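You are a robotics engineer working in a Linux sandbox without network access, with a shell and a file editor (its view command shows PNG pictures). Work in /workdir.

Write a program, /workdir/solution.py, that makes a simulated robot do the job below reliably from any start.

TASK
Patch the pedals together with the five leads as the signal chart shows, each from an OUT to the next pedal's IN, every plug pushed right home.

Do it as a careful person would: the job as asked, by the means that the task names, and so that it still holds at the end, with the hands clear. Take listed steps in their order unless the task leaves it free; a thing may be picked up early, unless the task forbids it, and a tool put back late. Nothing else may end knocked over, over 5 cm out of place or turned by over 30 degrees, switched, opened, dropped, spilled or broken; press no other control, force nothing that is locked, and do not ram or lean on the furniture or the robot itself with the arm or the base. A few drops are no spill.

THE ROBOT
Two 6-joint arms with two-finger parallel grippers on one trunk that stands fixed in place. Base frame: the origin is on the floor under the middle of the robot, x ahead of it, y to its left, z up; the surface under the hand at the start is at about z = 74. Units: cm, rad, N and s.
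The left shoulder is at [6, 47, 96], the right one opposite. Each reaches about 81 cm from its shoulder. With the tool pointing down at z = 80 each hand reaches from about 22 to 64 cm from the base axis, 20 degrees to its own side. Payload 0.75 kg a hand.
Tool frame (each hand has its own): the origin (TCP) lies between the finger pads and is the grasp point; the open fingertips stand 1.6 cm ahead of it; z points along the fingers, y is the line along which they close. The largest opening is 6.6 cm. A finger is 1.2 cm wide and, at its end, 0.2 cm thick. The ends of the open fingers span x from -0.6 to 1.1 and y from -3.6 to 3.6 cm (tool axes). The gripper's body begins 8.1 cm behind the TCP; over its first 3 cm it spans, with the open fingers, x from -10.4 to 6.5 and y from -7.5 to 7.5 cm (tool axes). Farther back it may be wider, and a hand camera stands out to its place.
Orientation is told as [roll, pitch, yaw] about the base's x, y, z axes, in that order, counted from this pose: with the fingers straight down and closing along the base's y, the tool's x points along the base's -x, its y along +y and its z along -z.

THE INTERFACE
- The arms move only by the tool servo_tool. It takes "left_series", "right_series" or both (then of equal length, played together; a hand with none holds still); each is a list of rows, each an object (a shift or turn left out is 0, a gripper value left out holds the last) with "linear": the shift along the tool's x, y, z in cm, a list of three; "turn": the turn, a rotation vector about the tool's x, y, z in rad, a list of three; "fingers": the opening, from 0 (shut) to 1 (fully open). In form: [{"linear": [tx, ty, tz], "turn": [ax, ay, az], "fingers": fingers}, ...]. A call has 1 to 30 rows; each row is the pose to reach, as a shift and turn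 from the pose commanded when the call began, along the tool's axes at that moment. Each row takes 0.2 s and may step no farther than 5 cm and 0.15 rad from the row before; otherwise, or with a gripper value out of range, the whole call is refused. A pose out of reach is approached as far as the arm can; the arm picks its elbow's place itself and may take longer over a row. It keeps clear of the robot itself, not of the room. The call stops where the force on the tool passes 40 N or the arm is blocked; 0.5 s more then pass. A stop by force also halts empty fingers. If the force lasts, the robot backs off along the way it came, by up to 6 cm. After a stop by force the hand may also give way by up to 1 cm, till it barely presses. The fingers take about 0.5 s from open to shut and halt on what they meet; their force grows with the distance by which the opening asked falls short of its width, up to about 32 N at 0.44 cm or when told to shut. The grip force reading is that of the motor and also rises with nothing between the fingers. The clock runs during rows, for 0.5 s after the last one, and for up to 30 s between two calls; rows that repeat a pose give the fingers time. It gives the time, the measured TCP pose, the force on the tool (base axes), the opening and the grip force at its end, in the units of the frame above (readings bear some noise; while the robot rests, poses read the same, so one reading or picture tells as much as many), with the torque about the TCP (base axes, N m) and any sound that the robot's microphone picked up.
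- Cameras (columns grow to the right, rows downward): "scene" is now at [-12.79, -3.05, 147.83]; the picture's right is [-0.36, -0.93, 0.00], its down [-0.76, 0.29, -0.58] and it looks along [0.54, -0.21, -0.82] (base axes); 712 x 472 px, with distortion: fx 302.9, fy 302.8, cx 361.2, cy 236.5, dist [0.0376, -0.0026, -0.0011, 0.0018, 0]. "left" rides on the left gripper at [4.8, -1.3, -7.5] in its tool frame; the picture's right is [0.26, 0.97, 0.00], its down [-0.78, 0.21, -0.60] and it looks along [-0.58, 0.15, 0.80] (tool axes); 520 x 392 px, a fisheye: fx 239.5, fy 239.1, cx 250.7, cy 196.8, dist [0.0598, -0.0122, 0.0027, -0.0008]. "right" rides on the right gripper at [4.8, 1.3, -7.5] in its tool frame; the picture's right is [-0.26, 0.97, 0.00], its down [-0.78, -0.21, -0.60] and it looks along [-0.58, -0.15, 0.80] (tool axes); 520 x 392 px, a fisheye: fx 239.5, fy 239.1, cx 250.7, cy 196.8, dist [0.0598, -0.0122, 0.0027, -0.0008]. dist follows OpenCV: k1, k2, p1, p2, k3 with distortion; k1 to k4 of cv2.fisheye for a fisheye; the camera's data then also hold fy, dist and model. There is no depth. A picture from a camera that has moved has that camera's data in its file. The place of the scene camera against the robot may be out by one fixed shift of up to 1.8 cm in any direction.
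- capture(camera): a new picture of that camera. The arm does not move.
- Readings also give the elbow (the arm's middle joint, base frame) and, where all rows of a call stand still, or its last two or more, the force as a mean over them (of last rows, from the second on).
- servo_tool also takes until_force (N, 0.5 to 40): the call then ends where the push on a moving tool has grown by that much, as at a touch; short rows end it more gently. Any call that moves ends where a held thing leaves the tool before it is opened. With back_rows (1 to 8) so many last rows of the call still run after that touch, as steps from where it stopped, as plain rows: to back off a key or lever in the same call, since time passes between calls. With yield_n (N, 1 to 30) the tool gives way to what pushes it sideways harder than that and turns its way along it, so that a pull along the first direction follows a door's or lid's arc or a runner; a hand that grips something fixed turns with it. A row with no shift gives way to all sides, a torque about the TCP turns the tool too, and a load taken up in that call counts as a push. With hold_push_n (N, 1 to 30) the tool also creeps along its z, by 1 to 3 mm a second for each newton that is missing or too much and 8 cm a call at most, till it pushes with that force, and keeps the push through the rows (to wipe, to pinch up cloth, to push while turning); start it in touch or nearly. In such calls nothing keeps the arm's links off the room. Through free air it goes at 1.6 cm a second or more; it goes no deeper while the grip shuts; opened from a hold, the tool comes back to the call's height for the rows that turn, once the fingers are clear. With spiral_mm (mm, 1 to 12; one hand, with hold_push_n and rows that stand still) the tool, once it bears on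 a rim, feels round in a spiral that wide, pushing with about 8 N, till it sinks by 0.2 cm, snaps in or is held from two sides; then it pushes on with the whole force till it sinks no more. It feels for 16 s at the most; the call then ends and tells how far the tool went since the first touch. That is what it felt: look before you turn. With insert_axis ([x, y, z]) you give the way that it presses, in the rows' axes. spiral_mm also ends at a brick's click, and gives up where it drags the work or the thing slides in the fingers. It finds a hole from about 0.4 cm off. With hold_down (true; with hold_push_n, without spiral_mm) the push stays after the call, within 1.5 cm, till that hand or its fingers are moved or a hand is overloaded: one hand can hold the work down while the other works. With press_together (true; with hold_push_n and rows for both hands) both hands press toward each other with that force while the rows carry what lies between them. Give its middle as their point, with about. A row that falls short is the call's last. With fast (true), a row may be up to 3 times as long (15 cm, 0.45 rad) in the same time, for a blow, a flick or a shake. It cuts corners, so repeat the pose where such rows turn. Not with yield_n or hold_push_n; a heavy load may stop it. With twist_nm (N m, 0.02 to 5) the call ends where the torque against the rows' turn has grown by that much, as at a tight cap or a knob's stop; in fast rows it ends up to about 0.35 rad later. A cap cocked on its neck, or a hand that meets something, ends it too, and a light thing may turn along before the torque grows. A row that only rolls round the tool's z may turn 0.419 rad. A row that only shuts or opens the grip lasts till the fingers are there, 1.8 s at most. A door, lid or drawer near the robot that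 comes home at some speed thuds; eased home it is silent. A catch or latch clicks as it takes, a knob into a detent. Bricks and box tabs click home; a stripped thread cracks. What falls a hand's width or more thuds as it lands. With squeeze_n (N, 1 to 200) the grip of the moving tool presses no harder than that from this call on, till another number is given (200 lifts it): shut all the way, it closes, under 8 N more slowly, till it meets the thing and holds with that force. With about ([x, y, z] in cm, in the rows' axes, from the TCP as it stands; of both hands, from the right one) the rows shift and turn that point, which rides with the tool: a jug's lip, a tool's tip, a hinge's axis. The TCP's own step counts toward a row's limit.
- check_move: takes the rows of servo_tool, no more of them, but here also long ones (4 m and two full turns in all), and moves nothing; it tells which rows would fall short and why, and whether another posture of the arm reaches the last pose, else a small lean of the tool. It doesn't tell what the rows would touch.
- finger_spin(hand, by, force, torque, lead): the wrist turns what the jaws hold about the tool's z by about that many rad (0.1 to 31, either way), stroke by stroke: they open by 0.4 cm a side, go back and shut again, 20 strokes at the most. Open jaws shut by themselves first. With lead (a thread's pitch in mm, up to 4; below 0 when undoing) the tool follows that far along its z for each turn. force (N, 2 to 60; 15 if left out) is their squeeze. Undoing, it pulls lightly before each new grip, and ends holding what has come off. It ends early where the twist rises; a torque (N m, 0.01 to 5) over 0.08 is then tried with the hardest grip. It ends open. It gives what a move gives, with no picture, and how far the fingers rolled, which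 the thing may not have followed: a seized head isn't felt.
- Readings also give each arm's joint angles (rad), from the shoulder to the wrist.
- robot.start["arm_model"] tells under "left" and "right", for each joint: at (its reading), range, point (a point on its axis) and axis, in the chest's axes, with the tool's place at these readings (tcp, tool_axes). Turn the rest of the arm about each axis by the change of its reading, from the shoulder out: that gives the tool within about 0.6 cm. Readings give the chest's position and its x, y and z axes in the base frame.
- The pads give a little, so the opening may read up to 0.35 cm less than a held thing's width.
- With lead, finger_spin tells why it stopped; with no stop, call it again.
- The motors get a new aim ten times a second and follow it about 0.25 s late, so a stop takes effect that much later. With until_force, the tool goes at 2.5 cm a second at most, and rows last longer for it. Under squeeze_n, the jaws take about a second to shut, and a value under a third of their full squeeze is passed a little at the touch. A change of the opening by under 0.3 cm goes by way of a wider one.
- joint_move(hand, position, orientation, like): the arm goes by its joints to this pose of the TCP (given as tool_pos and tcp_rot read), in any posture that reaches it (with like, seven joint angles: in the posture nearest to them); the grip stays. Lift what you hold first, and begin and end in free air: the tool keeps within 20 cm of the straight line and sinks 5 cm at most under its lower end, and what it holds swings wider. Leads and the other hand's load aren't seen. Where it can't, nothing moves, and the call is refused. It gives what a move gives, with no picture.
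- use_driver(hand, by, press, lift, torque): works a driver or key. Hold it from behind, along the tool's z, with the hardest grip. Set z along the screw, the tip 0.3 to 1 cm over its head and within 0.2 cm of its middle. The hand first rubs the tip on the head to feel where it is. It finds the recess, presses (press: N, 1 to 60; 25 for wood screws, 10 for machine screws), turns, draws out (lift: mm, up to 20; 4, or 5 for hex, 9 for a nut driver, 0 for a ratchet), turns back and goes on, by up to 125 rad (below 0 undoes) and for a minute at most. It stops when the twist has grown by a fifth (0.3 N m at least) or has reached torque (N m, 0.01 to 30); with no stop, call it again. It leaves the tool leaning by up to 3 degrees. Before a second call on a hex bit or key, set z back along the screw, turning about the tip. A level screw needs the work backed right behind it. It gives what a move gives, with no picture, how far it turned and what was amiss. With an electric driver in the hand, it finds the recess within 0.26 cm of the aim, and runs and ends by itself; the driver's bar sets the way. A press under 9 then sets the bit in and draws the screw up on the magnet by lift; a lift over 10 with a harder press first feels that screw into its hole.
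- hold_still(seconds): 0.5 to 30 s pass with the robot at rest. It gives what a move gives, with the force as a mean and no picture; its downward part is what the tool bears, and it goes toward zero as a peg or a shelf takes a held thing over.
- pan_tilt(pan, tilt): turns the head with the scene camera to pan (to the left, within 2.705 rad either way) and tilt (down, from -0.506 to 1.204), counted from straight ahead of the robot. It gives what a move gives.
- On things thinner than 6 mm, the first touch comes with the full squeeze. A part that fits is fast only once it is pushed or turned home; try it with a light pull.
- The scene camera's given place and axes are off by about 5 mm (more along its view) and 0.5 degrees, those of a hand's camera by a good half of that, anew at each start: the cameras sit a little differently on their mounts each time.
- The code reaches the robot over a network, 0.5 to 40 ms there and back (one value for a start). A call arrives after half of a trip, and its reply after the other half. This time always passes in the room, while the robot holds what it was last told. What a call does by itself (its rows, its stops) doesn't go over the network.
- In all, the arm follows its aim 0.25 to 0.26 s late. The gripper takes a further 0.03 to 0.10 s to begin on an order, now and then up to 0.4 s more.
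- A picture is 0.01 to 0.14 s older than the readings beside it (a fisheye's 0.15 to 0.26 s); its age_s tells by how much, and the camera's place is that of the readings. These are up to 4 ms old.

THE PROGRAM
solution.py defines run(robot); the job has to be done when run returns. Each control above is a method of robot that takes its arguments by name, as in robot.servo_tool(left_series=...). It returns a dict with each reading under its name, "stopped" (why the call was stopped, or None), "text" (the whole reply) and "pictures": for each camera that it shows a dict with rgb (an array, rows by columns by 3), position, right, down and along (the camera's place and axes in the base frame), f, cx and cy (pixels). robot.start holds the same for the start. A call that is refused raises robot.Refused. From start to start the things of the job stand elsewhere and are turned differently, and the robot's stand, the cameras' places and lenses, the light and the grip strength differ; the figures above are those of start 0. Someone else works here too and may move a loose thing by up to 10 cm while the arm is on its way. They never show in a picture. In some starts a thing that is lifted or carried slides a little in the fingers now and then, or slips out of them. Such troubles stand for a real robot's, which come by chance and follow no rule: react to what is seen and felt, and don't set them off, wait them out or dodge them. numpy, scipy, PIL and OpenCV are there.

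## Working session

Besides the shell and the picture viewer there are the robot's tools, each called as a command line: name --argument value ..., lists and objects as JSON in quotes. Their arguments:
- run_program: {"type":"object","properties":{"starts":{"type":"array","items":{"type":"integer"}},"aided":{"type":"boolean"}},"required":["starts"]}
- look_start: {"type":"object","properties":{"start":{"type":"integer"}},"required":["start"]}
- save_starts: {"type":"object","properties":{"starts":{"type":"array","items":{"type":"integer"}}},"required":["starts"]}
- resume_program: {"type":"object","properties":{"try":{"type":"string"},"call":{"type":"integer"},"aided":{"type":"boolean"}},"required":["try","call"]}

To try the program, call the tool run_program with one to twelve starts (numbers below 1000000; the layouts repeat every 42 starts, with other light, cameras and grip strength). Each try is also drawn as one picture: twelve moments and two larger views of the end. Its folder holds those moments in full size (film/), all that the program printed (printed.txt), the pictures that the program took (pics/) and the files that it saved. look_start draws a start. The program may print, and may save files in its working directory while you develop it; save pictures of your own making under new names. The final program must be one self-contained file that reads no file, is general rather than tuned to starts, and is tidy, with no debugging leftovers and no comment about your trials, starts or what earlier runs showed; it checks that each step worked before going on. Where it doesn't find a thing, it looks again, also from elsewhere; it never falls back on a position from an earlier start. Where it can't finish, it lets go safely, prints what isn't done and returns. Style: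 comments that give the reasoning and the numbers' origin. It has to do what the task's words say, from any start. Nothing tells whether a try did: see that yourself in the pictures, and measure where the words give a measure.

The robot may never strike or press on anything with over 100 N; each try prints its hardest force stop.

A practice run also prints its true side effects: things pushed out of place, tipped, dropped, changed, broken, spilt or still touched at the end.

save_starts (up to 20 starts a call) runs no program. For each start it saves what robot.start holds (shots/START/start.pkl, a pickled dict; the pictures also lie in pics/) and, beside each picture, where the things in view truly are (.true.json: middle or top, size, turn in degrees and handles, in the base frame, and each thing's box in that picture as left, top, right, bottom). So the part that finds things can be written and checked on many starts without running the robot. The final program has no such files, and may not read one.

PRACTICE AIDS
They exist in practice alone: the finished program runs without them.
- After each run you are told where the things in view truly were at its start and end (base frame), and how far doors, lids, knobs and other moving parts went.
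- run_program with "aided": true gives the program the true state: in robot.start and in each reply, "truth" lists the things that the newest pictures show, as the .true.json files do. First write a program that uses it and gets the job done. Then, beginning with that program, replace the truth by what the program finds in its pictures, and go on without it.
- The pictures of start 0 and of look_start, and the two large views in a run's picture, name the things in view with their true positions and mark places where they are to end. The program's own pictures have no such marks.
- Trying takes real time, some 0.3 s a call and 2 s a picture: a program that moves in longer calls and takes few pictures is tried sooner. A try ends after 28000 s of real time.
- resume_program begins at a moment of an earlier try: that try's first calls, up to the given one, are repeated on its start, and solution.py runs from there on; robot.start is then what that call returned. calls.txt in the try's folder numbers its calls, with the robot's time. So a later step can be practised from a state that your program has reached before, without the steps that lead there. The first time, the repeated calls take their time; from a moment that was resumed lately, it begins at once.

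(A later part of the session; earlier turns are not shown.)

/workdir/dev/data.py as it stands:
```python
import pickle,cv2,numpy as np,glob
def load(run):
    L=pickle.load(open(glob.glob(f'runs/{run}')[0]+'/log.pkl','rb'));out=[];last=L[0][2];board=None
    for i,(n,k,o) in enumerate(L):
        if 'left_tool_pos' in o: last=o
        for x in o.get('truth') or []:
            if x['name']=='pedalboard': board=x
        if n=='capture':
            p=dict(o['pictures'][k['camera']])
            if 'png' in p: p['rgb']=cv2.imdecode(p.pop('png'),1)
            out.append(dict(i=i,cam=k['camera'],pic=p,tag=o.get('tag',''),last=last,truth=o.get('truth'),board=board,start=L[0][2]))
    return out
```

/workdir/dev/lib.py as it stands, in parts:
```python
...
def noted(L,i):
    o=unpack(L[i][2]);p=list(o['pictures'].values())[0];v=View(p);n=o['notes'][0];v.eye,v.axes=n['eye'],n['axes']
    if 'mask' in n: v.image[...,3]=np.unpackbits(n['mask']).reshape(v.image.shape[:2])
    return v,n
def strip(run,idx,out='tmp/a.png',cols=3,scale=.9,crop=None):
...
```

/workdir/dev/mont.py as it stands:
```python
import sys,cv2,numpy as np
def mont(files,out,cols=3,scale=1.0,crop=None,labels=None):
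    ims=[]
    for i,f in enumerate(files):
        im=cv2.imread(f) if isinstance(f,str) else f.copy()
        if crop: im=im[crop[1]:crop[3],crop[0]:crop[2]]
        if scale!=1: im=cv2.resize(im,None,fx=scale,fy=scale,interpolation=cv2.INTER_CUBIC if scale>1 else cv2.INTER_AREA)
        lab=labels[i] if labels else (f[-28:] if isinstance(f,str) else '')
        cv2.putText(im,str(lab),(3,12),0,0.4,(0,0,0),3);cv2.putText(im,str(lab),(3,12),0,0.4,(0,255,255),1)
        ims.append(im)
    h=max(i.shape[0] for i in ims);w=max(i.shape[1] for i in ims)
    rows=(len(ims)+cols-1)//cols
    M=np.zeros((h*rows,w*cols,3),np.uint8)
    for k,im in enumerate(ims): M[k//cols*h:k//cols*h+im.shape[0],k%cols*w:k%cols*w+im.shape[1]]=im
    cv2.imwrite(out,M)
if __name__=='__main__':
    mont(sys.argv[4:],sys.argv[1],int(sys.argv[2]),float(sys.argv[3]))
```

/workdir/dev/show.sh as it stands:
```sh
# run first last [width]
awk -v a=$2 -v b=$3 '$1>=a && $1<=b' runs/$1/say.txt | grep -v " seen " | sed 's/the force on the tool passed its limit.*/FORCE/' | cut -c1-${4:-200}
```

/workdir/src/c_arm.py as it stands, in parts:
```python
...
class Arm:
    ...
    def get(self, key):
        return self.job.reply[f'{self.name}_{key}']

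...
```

View /workdir/tmp/a.png

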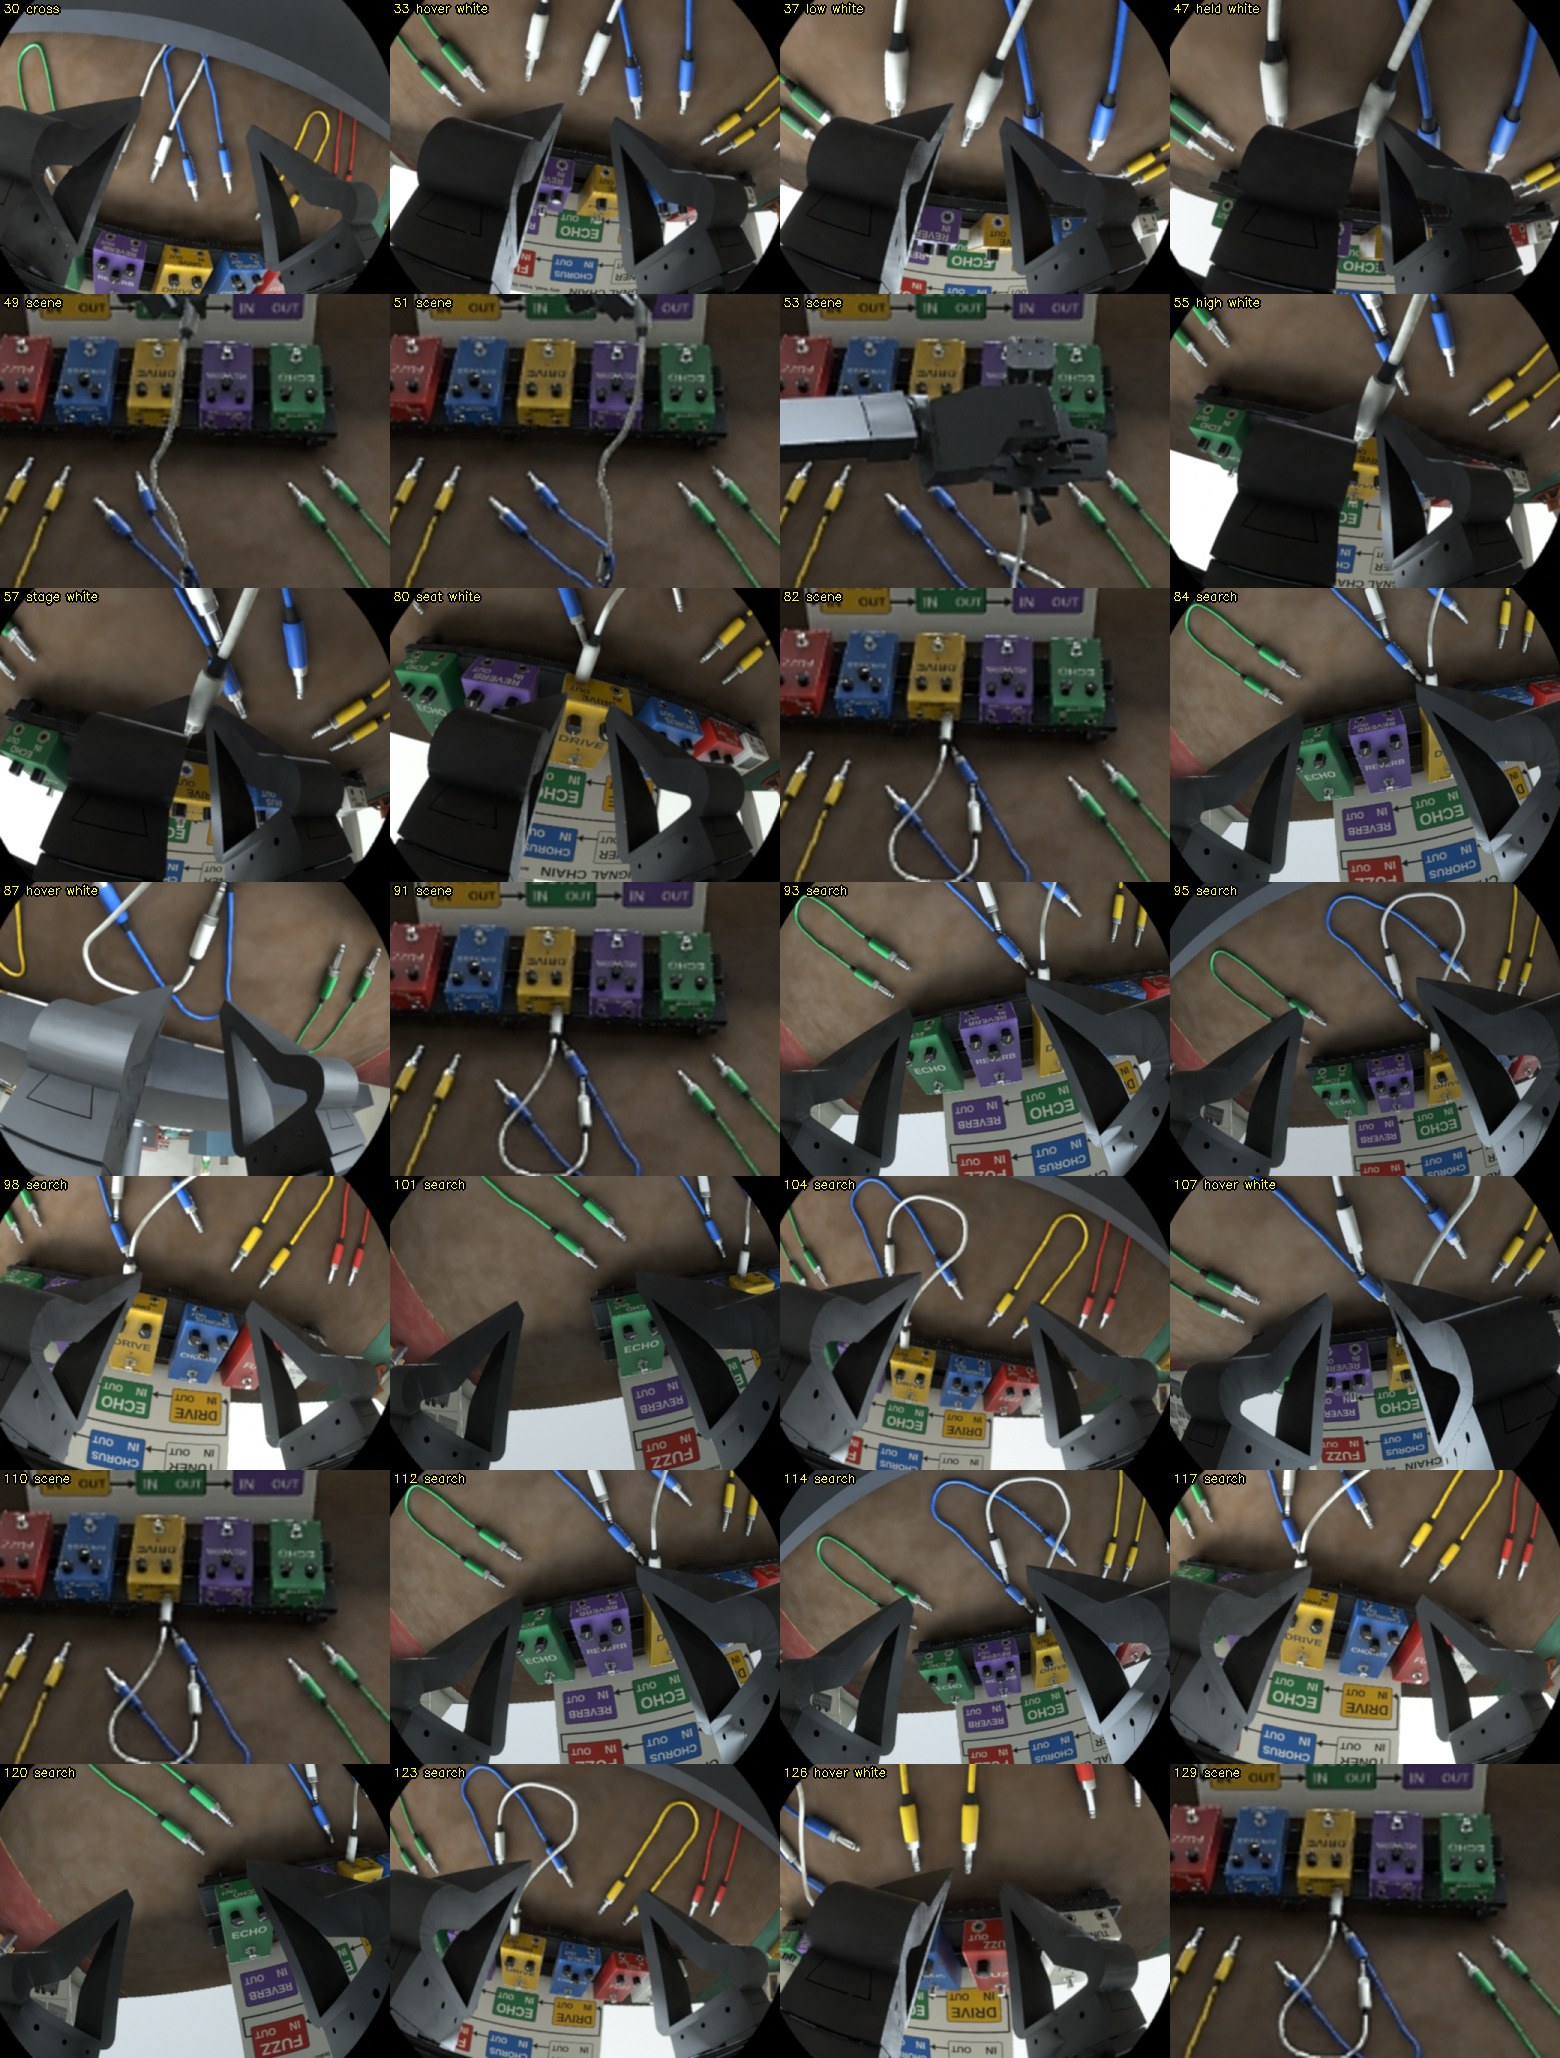

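```bash
cd /workdir && sh dev/show.sh 020_start67 120 230 190 | grep -v " to \[\| push " | head -70; python3 - <<'E'
exec(open('dev/lib.py').read())
strip('020_start67',range(126,228),cols=4,scale=.75)
E
```

```text
120      | heard: snap
125   rings [0, 2, 3] [1] moved [-0.12 -0.07  0.    0.01]
125   seat 1 [ 0.2  -0.09  0.   -0.01  0.  ] 0.73 TRUE d 3.04 l 0.04 v 0.00 yaw 0 tilt 90
125 RESULT red 1
127 board 0.94 [ 0.02 -0.01  0.    0.  ] [(54.7, -1.9, 78.5, 2.0, 0)]
129 CROSS ('blue', 'white') [('blue', array([ 29.1, -10.7])), ('white', array([ 21. , -12.5]))]
130 plan 10.0 white 1 10 HOIST snag [np.float64(3.1), 0, 0, 0]
130 choose [(0.0, 'right', array([18.,  0.,  0.]))]
132   hover [ 36.59 -18.88  74.65  -0.26] 0.86
136   low [ 36.59 -18.93  74.65  -0.27] 0.86 grip -1.5 2.5 0.0
144   touch 0.13 usual 0.40
146   held 1.17 [ 0.03 -0.04  0.   -0.    0.  ] 0.82 nod -0.02 [(41.4, -15.3, 74.6, -15.0, 90), (38.6, -20.4, 74.7, -14.0, 90)]
154   in hand [-0.18  0.03  0.   -0.    0.08] 0.51
154   rings [5, 6, 7] [4] moved [0.04 0.03 0.   0.  ]
156   in hand [-0.18  0.01  0.   -0.    0.08] 0.71
156   rings [6, 7, 10] [] moved [ 0.07 -0.05  0.   -0.01]
159   aim 0 0 [-0.55  0.11  0.02] TRUE d -0.84 l 0.15 v -0.29 yaw 0 tilt 98
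165 RIM
167   in hand [-0.18  0.01  0.   -0.    0.07] 0.7
167   rings [6, 7, 10] [] moved [-0.    0.02  0.   -0.01]
170   aim 0 0.25 [-0.56  0.03  0.26] TRUE d -1.04 l 0.16 v -0.09 yaw 0 tilt 98
177 RIM
179   in hand [-0.18  0.03  0.   -0.01  0.07] 0.7
179   rings [6, 7, 10] [] moved [0.03 0.01 0.   0.  ]
182   aim 0 -0.25 [-0.55 -0.07 -0.27] TRUE d -0.84 l 0.05 v -0.59 yaw 0 tilt 98
198      | heard: snap
199      | stopped in row 4 (right hand): FORCE
203   rings [8, 9, 11] [10] moved [ 0.25 -0.01  0.    0.01]
203   seat 10 [ 0.15  0.04  0.   -0.01  0.  ] 0.81 TRUE d 3.06 l 0.01 v -0.06 yaw 0 tilt 91
203 RESULT white 10
205 board 0.93 [ 0.28 -0.02  0.    0.01] [(55.0, -1.9, 78.5, 2.0, 0)]
205 choose [(0.2, 'right', array([18.,  0.,  0.]))]
207   hover [33.35 -5.69 74.65  0.8 ] 0.57
208 TROUBLE the white plug is not where it seemed to be
210 board 0.93 [ 0.28 -0.02  0.    0.01] [(55.0, -1.9, 78.5, 2.0, 0)]
212 SEARCH 7.0 -14.0 ['blue']
214 SEARCH 17.0 -14.0 ['green', 'blue']
216 SEARCH 7.0 0.0 ['blue', 'yellow']
218 SEARCH 7.0 -28.0 []
220 SEARCH 17.0 0.0 ['blue']
222 SEARCH 17.0 -28.0 ['green', 'white']
223 choose [(0.2, 'right', array([18.,  0.,  0.]))]
225   hover [ 42.65 -22.77  74.65   0.05] 0.57
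226 TROUBLE the white plug is not where it seemed to be
228 board 0.93 [ 0.28 -0.02  0.    0.01] [(55.0, -1.9, 78.5, 2.0, 0)]
230 SEARCH 7.0 -14.0 ['blue']
```

View /workdir/tmp/a.png

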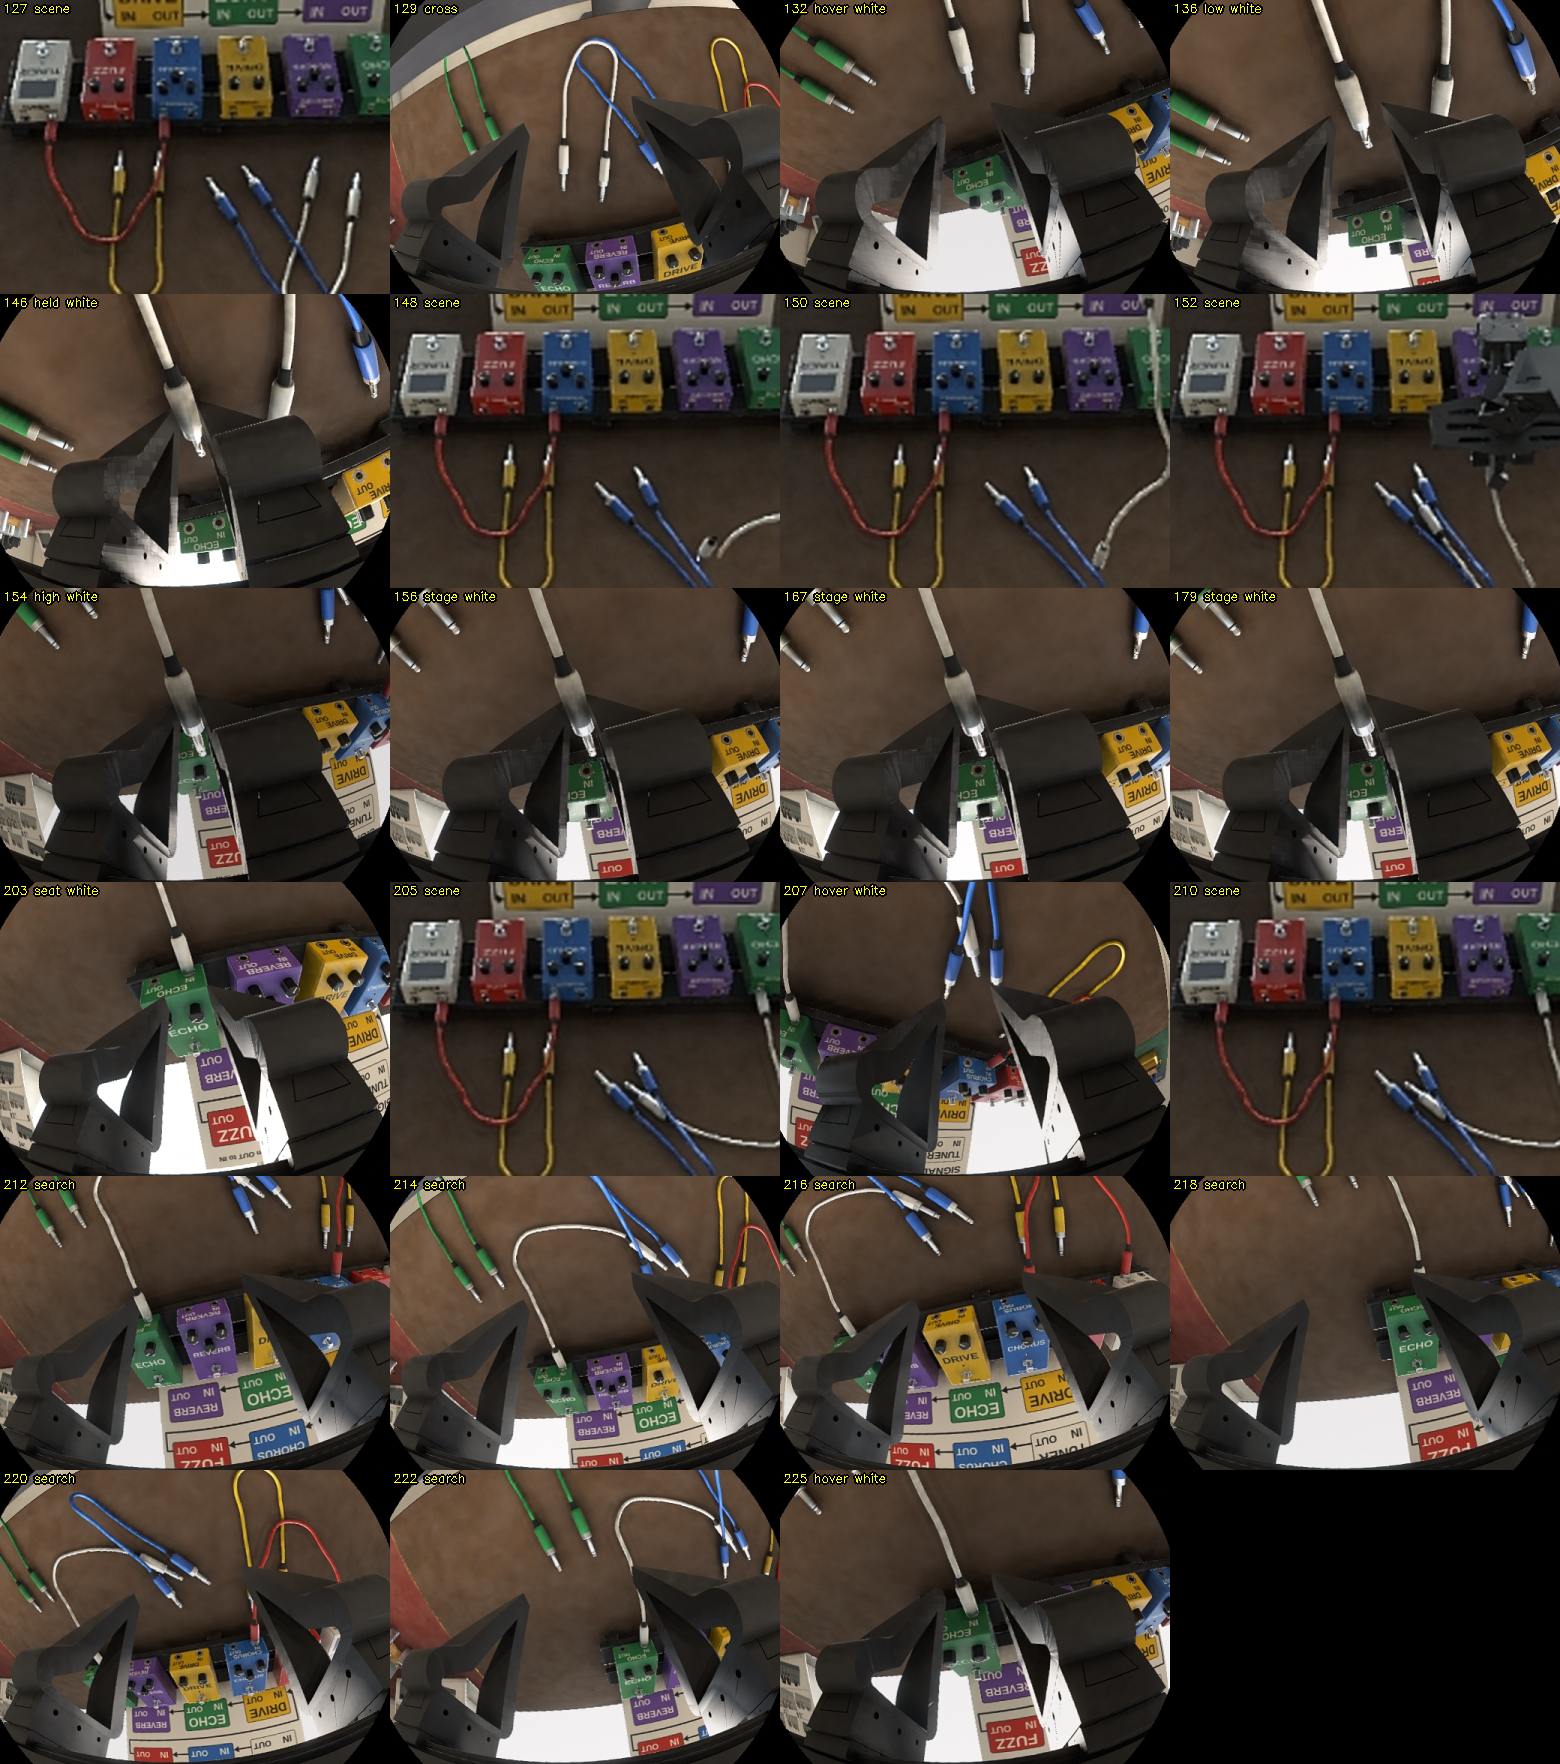

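```bash
cd /workdir && grep -h "plan\|CROSS" runs/020_start88/say.txt runs/020_start96/say.txt runs/020_start73/say.txt | cut -c1-170; sh dev/show.sh 020_start96 330 445 190 | grep -v " to \[\| push " | tail -32; sh dev/show.sh 020_start73 440 470 250 | head -30;  python3 - <<'E'
exec(open('dev/lib.py').read())
def multi(sel,out='tmp/a.png',cols=4,scale=.75):
    ims=[];lab=[]
    for run,idx in sel:
        L=pickle.load(open(f'/workdir/runs/{run}/log.pkl','rb'))
        for i in idx:
            if i>=len(L) or L[i][0]!='capture' or 'notes' not in L[i][2]: continue
            v,n=noted(L,i);im=v.lens['rgb'][...,::-1].copy()
            if n['tag']=='scene': im=cv2.resize(im[170:334,240:458],(520,392),interpolation=cv2.INTER_CUBIC)
            ims.append(im);lab.append(f"{run[9:]}:{i} {n['tag']}")
    mont(ims,out,cols,scale,None,labels=lab)
import inspect
multi([('020_start88',range(425,445)),('020_start96',range(398,424)),('020_start73',range(440,462))])
E
cat >> dev/lib.py <<'E'
def multi(sel,out='tmp/a.png',cols=4,scale=.75,only=None):
    ims=[];lab=[]
    for run,idx in sel:
        L=pickle.load(open(f'/workdir/runs/{run}/log.pkl','rb'))
        for i in idx:
            if i>=len(L) or L[i][0]!='capture' or 'notes' not in L[i][2]: continue
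            if only and not L[i][2]['notes'][0]['tag'].startswith(only): continue
            v,n=noted(L,i);im=v.lens['rgb'][...,::-1].copy()
            if n['tag']=='scene': im=cv2.resize(im[170:334,240:458],(520,392),interpolation=cv2.INTER_CUBIC)
            ims.append(im);lab.append(f"{run[9:]}:{i} {n['tag']}")
    mont(ims,out,cols,scale,None,labels=lab)
E
```

```text
30 CROSS ('blue', 'white') [('white', array([ 24.7, -11.3])), ('white', array([18.3, -8.1])), ('white', array([16.3, -8.5]))]
31 plan 4.3 white 0 7 HOIST snag [0, 0, 0, 0, 0]
123 plan 4.0 green 0 8  snag [0, 0, 0, 0]
210 plan 2.6 yellow 0 2  snag [0, 0, 0]
298 plan 4.9 blue 0 3 HOIST snag [0, 0]
393 plan 3.7 red 0 4  snag [0]
30 CROSS ('blue', 'yellow') [('yellow', array([24.5,  3. ])), ('yellow', array([17.8,  0.1]))]
31 plan 4.7 white 0 10  snag [0, 0, 0, 0, 0]
116 CROSS ('blue', 'yellow') [('yellow', array([24.7,  3. ])), ('yellow', array([17.8, -0. ]))]
117 plan 4.5 green 0 8  snag [0, 0, 0, 0]
204 CROSS ('blue', 'yellow') [('yellow', array([24.7,  3. ])), ('yellow', array([17.9,  0.1]))]
205 plan 3.7 yellow 1 4 HOIST snag [0, 0, 0]
314 plan 3.3 blue 1 3 HOIST snag [0, 0]
404 plan 3.1 red 1 2  snag [0]
425 plan 3.1 red 1 2  snag [0]
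446 plan 3.1 red 1 2  snag [0]
467 plan 3.1 red 1 2  snag [0]
488 plan 3.1 red 1 2  snag [0]
509 plan 3.1 red 1 2  snag [0]
530 plan 3.1 red 1 2  snag [0]
551 plan 3.2 red 1 2  snag [0]
572 plan 3.2 red 1 2  snag [0]
593 plan 3.1 red 1 2  snag [0]
614 plan 3.2 red 1 2  snag [0]
635 plan 3.2 red 1 2  snag [0]
656 plan 3.1 red 1 2  snag [0]
677 plan 3.1 red 0 2  snag [0]
30 CROSS ('white', 'blue') []
32 CROSS ('blue', 'yellow') [('blue', array([32.9, 13.3])), ('blue', array([28.2, 12.4]))]
33 plan 4.1 blue 1 7 HOIST snag [0, 0, 0, 0, 0]
143 plan 3.8 green 0 8  snag [0, 0, 0, 0]
231 plan 3.3 yellow 0 2 HOIST snag [0, 0, 0]
320 plan 3.3 red 0 4  snag [0, 0]
407 plan 1.3 white 0 3  snag [0]
368   low [32.73 -5.32 74.65 -1.09] 0.87 grip -1.5 2.5 0.0
374   touch 0.30 usual 0.14
376   held 1.14 [ 0.05 -0.04  0.    0.    0.  ] 0.83 nod -0.02 [(45.1, 9.6, 78.6, -2.0, 90), (32.4, -4.1, 74.7, -62.0, 90)]
378   in hand [ 0.05  0.01  0.   -0.   -0.02] 0.68
378   rings [2] [3] moved [ 0.18  0.15  0.   -0.  ]
380   in hand [ 0.03  0.01  0.   -0.   -0.02] 0.72
380   rings [2, 6] [3, 7] moved [ 0.1  -0.01  0.   -0.  ]
383   aim 0 0 [-0.5  -0.07 -0.05] TRUE d -0.56 l -0.13 v 0.00 yaw 0 tilt 90
397      | heard: snap
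402   rings [5] [4, 6, 7] moved [-0.25  0.02  0.   -0.  ]
402   seat 6 [ 0.13 -0.01  0.   -0.01  0.  ] 0.77 TRUE d 3.03 l 0.06 v 0.00 yaw 0 tilt 90
402 RESULT blue 6
404 board 0.92 [ 1.27  0.29  0.   -0.05] [(51.0, -2.7, 78.5, -3.0, 0)]
404 plan 3.1 red 1 2  snag [0]
404 choose [(0.0, 'left', array([18.,  0., -0.]))]
406   hover [35.46 19.32 74.65  0.36] 0.84
410   low [35.59 19.39 74.65  0.36] 0.74 grip -1.5 2.5 0.0
416   touch 0.19 usual 0.10
418   held 1.14 [-0.05  0.06  0.    0.    0.  ] 0.67 nod -0.02 [(33.1, 25.2, 74.6, 25.0, 90), (34.9, 20.4, 74.6, 21.0, 90)]
420   in hand [-0.3  -0.01  0.    0.05 -0.23] 0.47
420 LAY DOWN red [30.36 19.08 74.65 -0.05]
423 TROUBLE the red plug has slid in the fingers
425 board 0.92 [ 1.27  0.29  0.   -0.05] [(51.0, -2.7, 78.5, -3.0, 0)]
425 plan 3.1 red 1 2  snag [0]
425 choose [(0.0, 'left', array([18.,  0., -0.]))]
427   hover [30.24 19.13 74.65 -0.03] 0.82
431   low [30.39 19.15 74.65 -0.03] 0.71 grip -1.5 2.5 0.0
437   touch 0.16 usual 0.10
439   held 1.17 [ 0.08  0.07  0.   -0.    0.  ] 0.63 nod -0.02 [(30.3, 23.6, 74.6, -8.0, 90), (29.7, 20.2, 74.7, -2.0, 90)]
441   in hand [-0.4  -0.1   0.    0.03 -0.27] 0.46
441 LAY DOWN red [30.4  19.05 74.65 -0.05]
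444 TROUBLE the red plug has slid in the fingers
440   push 6 depth 2.96 off [ 0.   -0.14] rot [0.2 0.7 0.3] [-24.  11.   2.] TRUE d 2.69 l -0.02 v -0.06 yaw 0 tilt 91
441      | heard: snap
441   push 6 depth 3.22 off [ 0.01 -0.13] rot [0.2 0.6 0.3] [-25.  10.   2.] TRUE d 2.89 l -0.01 v -0.06 yaw 0 tilt 91
442   push 6 depth 3.23 off [ 0.   -0.13] rot [0.1 0.7 0.3] [-23.  10.   3.] TRUE d 2.89 l -0.01 v -0.06 yaw 0 tilt 91
445 left to [46.9 23.3 86.8] err [-0.01  0.07  0.07] rot [ 0.1 -0.  -0.1] dq [-0. -2.  1. -2.  2. -1.] way [ 1 -1  1  1  1 -1] c [ -0. -23.  -4.   5.   1.   0.] w [ 2. 20.  8.  3.  6.  3.] F [14. -8. -6.] 
446   rings [] [2, 3, 4, 5] moved [-0.24  0.06  0.    0.  ]
446   seat 3 [ 0.13 -0.11  0.    0.01  0.  ] 0.79 TRUE d 2.89 l 0.05 v -0.06 yaw 1 tilt 91
446 RESULT white 3
447 left to [ 33.  44. 100.] err [ 0.06 -0.14 -0.11] rot [-0.3 -0.2 -0.2] dq [ 1.  0.  4.  5. -8. -4.] way [-1 -1  1  1  1 -1] c [  0. -21.  -9.  -2.   7.   5.] w [ 2. 19.  7.  2.  7.  3.] F [11. -2. -0.] 
448 board 0.95 [ 0.01 -0.    0.   -0.  ] [(56.2, 11.1, 78.5, -1.0, 0)]
448 choose [(0.3, 'left', array([ 18.,   0., -10.]))]
449 left to [35.9  6.8 83.3] err [ 0.07 -0.02  0.18] rot [ 0.  -0.3 -0.2] dq [ 0. -3. -2. -5.  2.  0.] way [ 1  1  1  1 -1 -1] c [ -3. -21. -10.  -0.   8.   7.] w [ 2. 19.  7.  2.  7.  3.] F [ 2. -1.  5.] 
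450   hover [36.82  4.56 74.65 -1.23] 0.57
451 TROUBLE the white plug is not where it seemed to be
452 left to [ 33.  44. 100.] err [ 0.04 -0.01 -0.03] rot [-0.2  0.1 -0.1] dq [-2.  2. -1.  3. -1. -4.] way [-1 -1 -1 -1  1  1] c [  1. -20.  -6.  -0.   6.   6.] w [ 1. 19.  6.  2.  6.  2.] F [ 3. -1. -7.] 
453 board 0.95 [ 0.01 -0.    0.   -0.  ] [(56.2, 11.1, 78.5, -1.0, 0)]
454 left to [43.2 11.3 90.6] err [-0.01  0.18  0.02] rot [0.2 0.1 0.1] dq [-2. -3.  4. -2.  2. -0.] way [ 1  1 -1 -1  1  1] c [  1. -20.  -8.   3.   2.   3.] w [ 1. 19.  6.  2.  6.  2.] F [-13.  14.  -2.] 
455 SEARCH 7.0 0.0 []
456 left to [43.2 25.3 90.6] err [ 0.05 -0.37 -0.06] rot [-0.2 -0.4 -0.1] dq [ 7.  3. -3. -1. -8.  5.] way [-1 -1  1  1 -1 -1] c [ -2. -21.  -8.   2.   9.   1.] w [ 3. 20.  6.  2.  2.  3.] F [16. -9. -2.] 
457 SEARCH 7.0 14.0 ['white']
458 left to [ 33.  44. 100.] err [0.08 0.   0.04] rot [-0.1 -0.4  0.3] dq [-1. -2.  1.  1. -6.  3.] way [-1 -1  1  0  1 -1] c [ -0. -18. -10.   2.  12.  -0.] w [ 3. 19.  6.  2.  3.  3.] F [13. -1.  2.] 
458 choose [(123.1, 'left', array([-10.,   0., -30.]))]
458 choose [(117.6, 'left', array([-17.,   0.]))]
458 choose [(0.3, 'left', array([ 18., -10.]))]
461 TROUBLE the left arm did not get to where it was sent
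463 TROUBLE the left arm did not get to where it was sent
464 TROUBLE the left arm did not get to where it was sent
465 TROUBLE the left arm did not get to where it was sent
466 TROUBLE the left arm did not get to where it was sent
467 TROUBLE the left arm did not get to where it was sent
```

View /workdir/tmp/a.png

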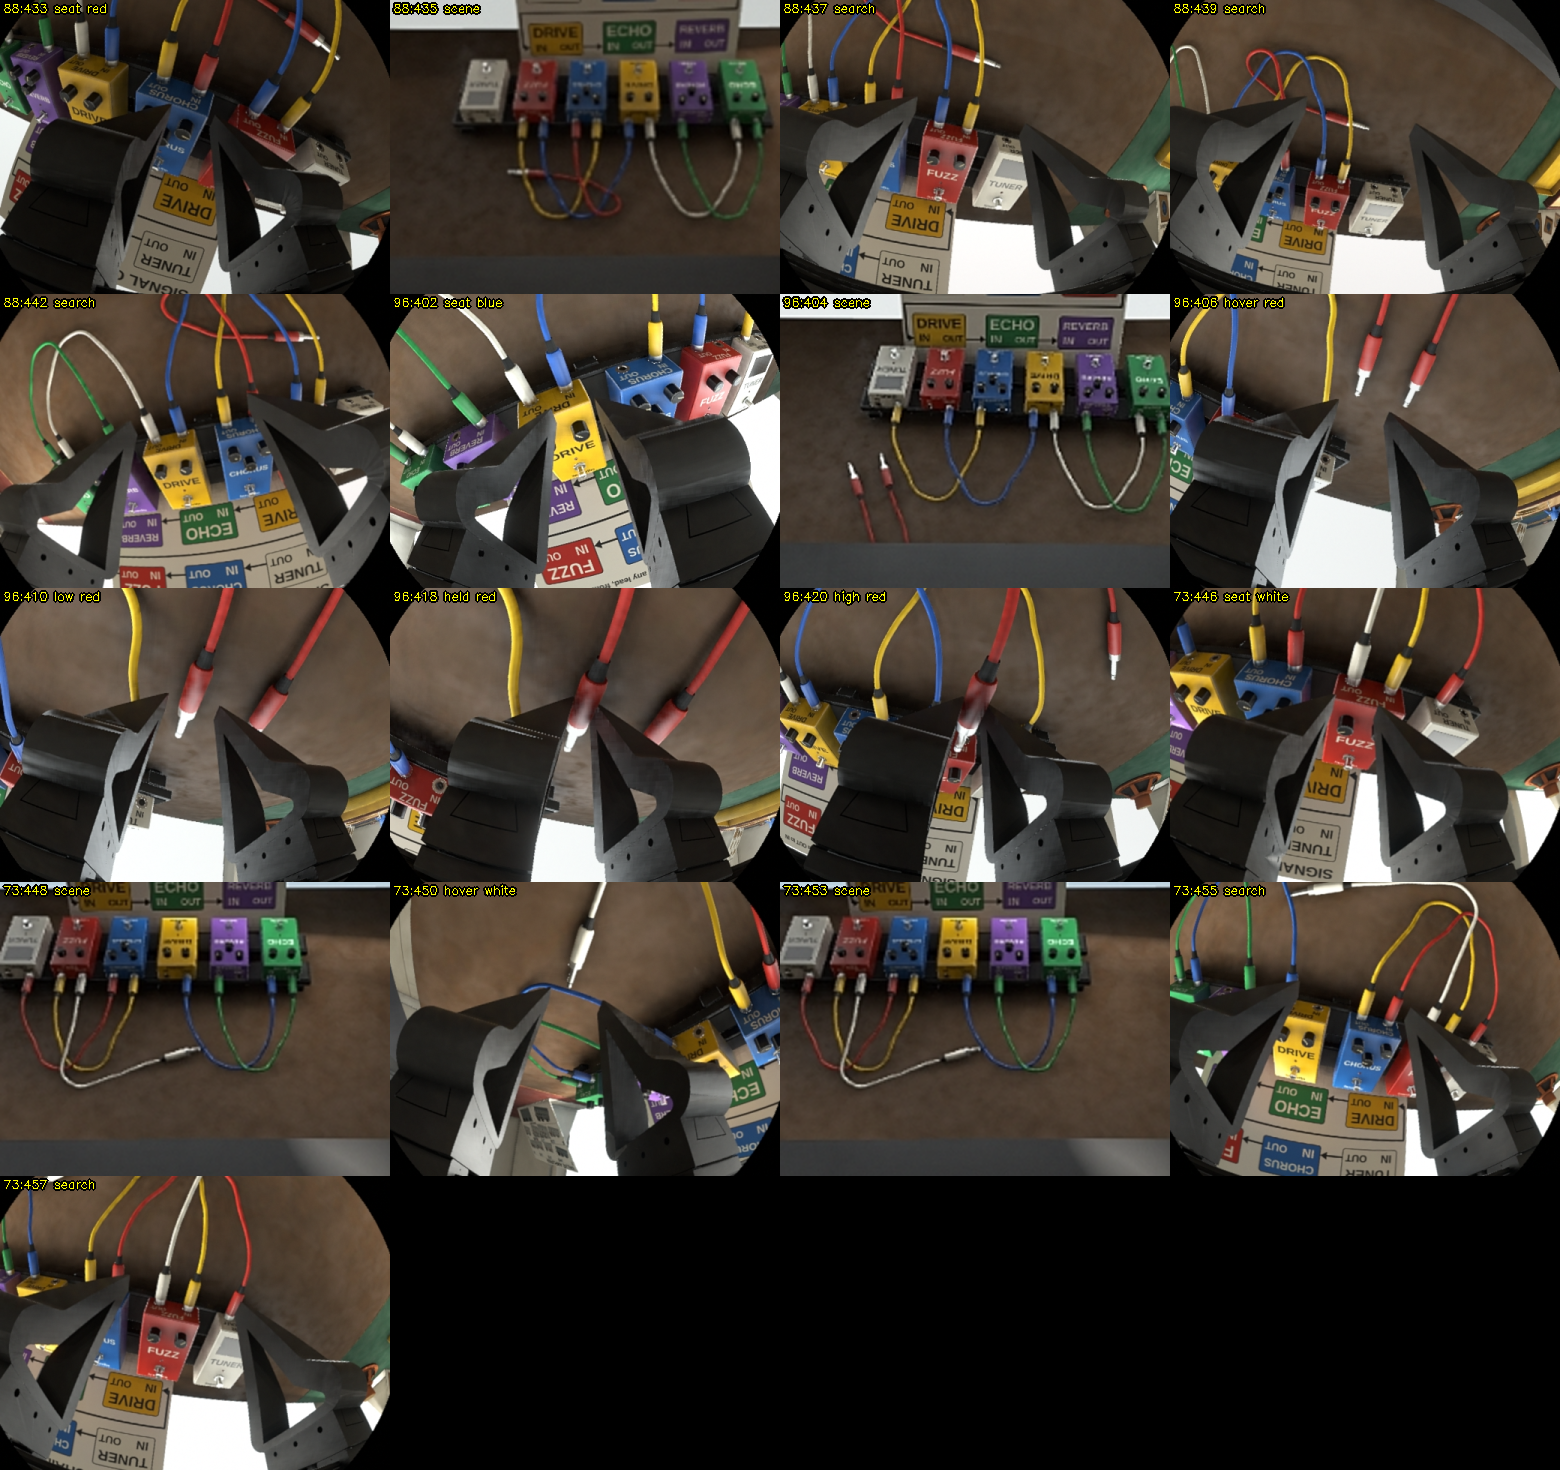

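```bash
cd /workdir && sh dev/show.sh 020_start62 178 250 190 | grep -v " to \[\| push " | head -50; sh dev/show.sh 020_start95 140 250 190 | grep -v " to \[\| push " | head -60; python3 - <<'E'
exec(open('dev/lib.py').read())
multi([('020_start62',range(178,246)),('020_start95',range(146,246))],only=('high','hover','stage'))
L=pickle.load(open('runs/020_start73/log.pkl','rb'))
for i in range(458,466):
    o=L[i][2];print(i,L[i][0],o.get('left_tool_pos'),o.get('left_tcp_rot'),o.get('left_joint angles'),[l for l in o['text'].split('\n') if not l.startswith(('left','right','chest','head','time'))])
print(L[0][2]['arm_model']['left']['range'])
E
grep " seen " runs/020_start73/say.txt | tail -3
```

```text
178   rings [8, 9] [6, 7] moved [-0.2  -0.06  0.    0.  ]
178   seat 7 [ 0.15  0.03  0.   -0.01  0.  ] 0.8 TRUE d 2.92 l -0.03 v -0.06 yaw 0 tilt 91
178 RESULT white 7
180 board 0.93 [ 0.25  0.06  0.   -0.01] [(57.3, 2.1, 78.5, -2.0, 0)]
180 choose [(0.0, 'right', array([18.,  0.,  0.]))]
182   hover [37.36 -8.53 74.65  1.67] 0.49
183 TROUBLE the white plug is not where it seemed to be
185 board 0.93 [ 0.25  0.06  0.   -0.01] [(57.3, 2.1, 78.5, -2.0, 0)]
185 choose [(0.0, 'right', array([18.,  0.,  0.]))]
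187   hover [ 38.12 -17.01  74.65  -1.42] 0.77
191   low [ 38.15 -17.06  74.65  -1.43] 0.75 grip -1.5 2.5 0.0
197   touch 0.12 usual 0.11
199   held 1.18 [0.05 0.03 0.   0.   0.  ] 0.66 nod -0.02 [(50.5, -4.1, 78.6, 178.0, 91), (38.7, -16.5, 74.6, 98.0, 90)]
202   in hand [-0.08 -0.03  0.   -0.02  0.02] 0.44
202 LAY DOWN white [ 42.23 -18.19  74.65  -0.88]
205 TROUBLE the jacks are no longer where they were
207 board 0.93 [ 0.25  0.06  0.   -0.01] [(57.3, 2.1, 78.5, -2.0, 0)]
207 choose [(0.0, 'right', array([18.,  0.,  0.]))]
209   hover [ 42.41 -18.44  74.65  -0.87] 0.79
213   low [ 42.76 -18.36  74.65  -0.9 ] 0.74 grip -1.5 2.5 0.0
220   touch 0.12 usual 0.11
222   held 1.18 [0.08 0.   0.   0.03 0.  ] 0.72 nod -0.13 [(50.5, -4.1, 78.6, 178.0, 91), (42.8, -17.6, 74.8, 121.0, 84)]
224   in hand [-0.08 -0.03  0.   -0.01 -0.12] 0.49
224 LAY DOWN white [ 42.23 -18.05  74.65  -0.87]
227 TROUBLE the jacks are no longer where they were
229 board 0.93 [ 0.25  0.06  0.   -0.01] [(57.3, 2.1, 78.5, -2.0, 0)]
229 choose [(0.0, 'right', array([18.,  0.,  0.]))]
231   hover [ 41.67 -17.99  74.65  -0.79] 0.82
235   low [ 41.75 -18.01  74.65  -0.79] 0.79 grip -1.5 2.5 0.0
241   touch 0.09 usual 0.11
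243   held 1.22 [ 0.08 -0.03  0.    0.01  0.  ] 0.75 nod -0.04 [(50.5, -4.1, 78.6, 178.0, 90), (42.0, -17.3, 74.7, 128.0, 88)]
245   in hand [ 0.    0.01  0.   -0.01 -0.05] 0.46
245   rings [] [6, 7] moved [-0.13 -0.23  0.   -0.  ]
247   in hand [ 0.    0.    0.   -0.01 -0.04] 0.6
247   rings [10] [] moved [0.14 0.24 0.   0.  ]
250   aim 0 0 [-0.53 -0.09  0.02] TRUE d -1.12 l -1.10 v 0.16 yaw -17 tilt 89
143   in hand [-0.03 -0.06  0.   -0.01 -0.01] 0.53
143   rings [10, 11] [2] moved [ 0.23 -0.12  0.    0.01]
145   in hand [-0.03 -0.03  0.   -0.01  0.  ] 0.61
145   rings [7, 10, 11] [] moved [ 0.49  0.11  0.   -0.02]
148   aim 0 0 [-0.42 -0.09 -0.03] TRUE d -0.37 l -0.29 v 0.04 yaw -1 tilt 91
153 RIM
155   in hand [-0.1  -0.04  0.   -0.01  0.04] 0.62
155   rings [7, 10, 11] [] moved [ 0.09  0.    0.   -0.01]
158   aim 0 0.25 [-0.58  0.    0.25] TRUE d -0.48 l -0.09 v 0.24 yaw -1 tilt 91
163 RIM
165   in hand [-0.13 -0.04  0.   -0.01  0.04] 0.64
165   rings [7, 10, 11] [] moved [ 0.04  0.01  0.   -0.  ]
168   aim 0 -0.25 [-0.51  0.01 -0.23] TRUE d -0.37 l -0.19 v -0.26 yaw -1 tilt 91
180      | heard: snap
185   rings [6, 8, 9] [7] moved [-0.48  0.05  0.    0.01]
185   seat 7 [-0.05  0.04  0.    0.01  0.  ] 0.84 TRUE d 3.03 l -0.05 v -0.06 yaw 0 tilt 91
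185 RESULT white 7
187 board 0.95 [ 0.01  0.    0.   -0.  ] [(51.3, 17.8, 78.5, -3.0, 0)]
187 choose [(1.7, 'left', array([ 18.,   0., -20.]))]
189   hover [38.79  4.18 74.65 -0.36] 0.84
193   low [38.94  3.78 74.65 -0.4 ] 0.85 grip -1.5 2.5 0.0
199   touch 0.31 usual 0.25
201   held 1.2 [0.08 0.07 0.   0.01 0.  ] 0.82 nod 0.0 [(44.5, 11.7, 78.6, -3.0, 91), (39.5, 3.1, 74.7, -22.0, 90)]
203   in hand [ 0.03 -0.01  0.    0.    0.  ] 0.56
203 LAY DOWN white [35.23 -1.07 74.65 -0.92]
206 TROUBLE the jacks are no longer where they were
208 board 0.95 [ 0.01  0.    0.   -0.  ] [(51.3, 17.8, 78.5, -3.0, 0)]
208 choose [(1.7, 'left', array([ 18.,   0., -20.]))]
210   hover [35.34 -0.65 74.65 -0.78] 0.86
214   low [35.49 -0.8  74.65 -0.79] 0.82 grip -1.5 2.5 0.0
220   touch 0.32 usual 0.25
222   held 1.17 [0.   0.06 0.   0.02 0.  ] 0.76 nod 0.04 [(44.5, 11.7, 78.6, -3.0, 91), (36.3, -1.3, 74.7, -44.0, 90)]
224   in hand [-0.03 -0.01  0.   -0.    0.01] 0.56
224 LAY DOWN white [35.22 -1.18 74.65 -0.93]
227 TROUBLE the jacks are no longer where they were
229 board 0.95 [ 0.01  0.    0.   -0.  ] [(51.3, 17.8, 78.5, -3.0, 0)]
229 choose [(1.7, 'left', array([ 18.,   0., -20.]))]
231   hover [35.3  -0.66 74.65 -0.79] 0.85
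235   low [35.48 -0.86 74.65 -0.79] 0.83 grip -1.5 2.5 0.0
241   touch 0.30 usual 0.25
243   held 1.18 [ 0.12  0.12  0.   -0.    0.  ] 0.76 nod 0.02 [(44.5, 11.7, 78.6, -3.0, 91), (36.1, -1.6, 74.7, -45.0, 89)]
245   in hand [-0.05 -0.04  0.   -0.01  0.  ] 0.57
245   rings [10] [] moved [0.34 0.06 0.   0.  ]
247   in hand [-0.05 -0.04  0.   -0.01  0.  ] 0.7
247   rings [10] [] moved [ 0.35 -0.06  0.    0.  ]
250   aim 0 0 [-0.36  0.02 -0.04] TRUE d -0.20 l -0.04 v 0.16 yaw 0 tilt 89
458 servo_tool [33.78, 44.27, 99.97] [0.004, -0.012, 0.03] [0.101, -0.248, 0.0, 2.04, -0.005, 1.339, 0.131] []
459 servo_tool [45.9, 26.21, 91.14] [-0.04, 0.155, 2.548] [0.492, 0.293, 0.0, 1.695, -0.03, 0.995, 3.054] []
460 servo_tool [45.93, 26.2, 91.14] [-0.042, 0.156, 2.547] [0.492, 0.295, 0.0, 1.693, -0.03, 0.995, 3.054] []
461 servo_tool [45.97, 26.16, 91.16] [-0.042, 0.159, 2.547] [0.492, 0.295, 0.0, 1.691, -0.03, 0.993, 3.056] []
462 servo_tool [33.73, 43.53, 106.05] [-0.089, 0.061, 0.641] [0.049, -0.271, 0.0, 1.862, 0.106, 1.543, 0.688] []
463 servo_tool [30.69, 47.41, 107.64] [-0.063, 0.012, 0.103] [-0.066, -0.363, 0.0, 1.887, 0.063, 1.63, 0.038] []
464 servo_tool [30.39, 47.42, 107.75] [-0.065, 0.012, 0.101] [-0.07, -0.374, 0.0, 1.892, 0.065, 1.634, 0.035] []
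465 servo_tool [30.4, 47.38, 107.72] [-0.061, 0.011, 0.096] [-0.066, -0.374, 0.0, 1.894, 0.061, 1.632, 0.033] []
[[-3.05433, 3.05433], [-1.81514, 1.22173], [0.0, 0.0], [0.03491, 3.10669], [-3.05433, 3.05433], [-1.8326, 2.19911], [-3.05433, 3.05433]]
407   seen white [36.37  4.25 74.65  0.42] 0.94
448   seen white [36.42  5.44 74.65 -1.21] 0.61
457   seen white [46.96 22.97 74.65  3.09] 0.63
```

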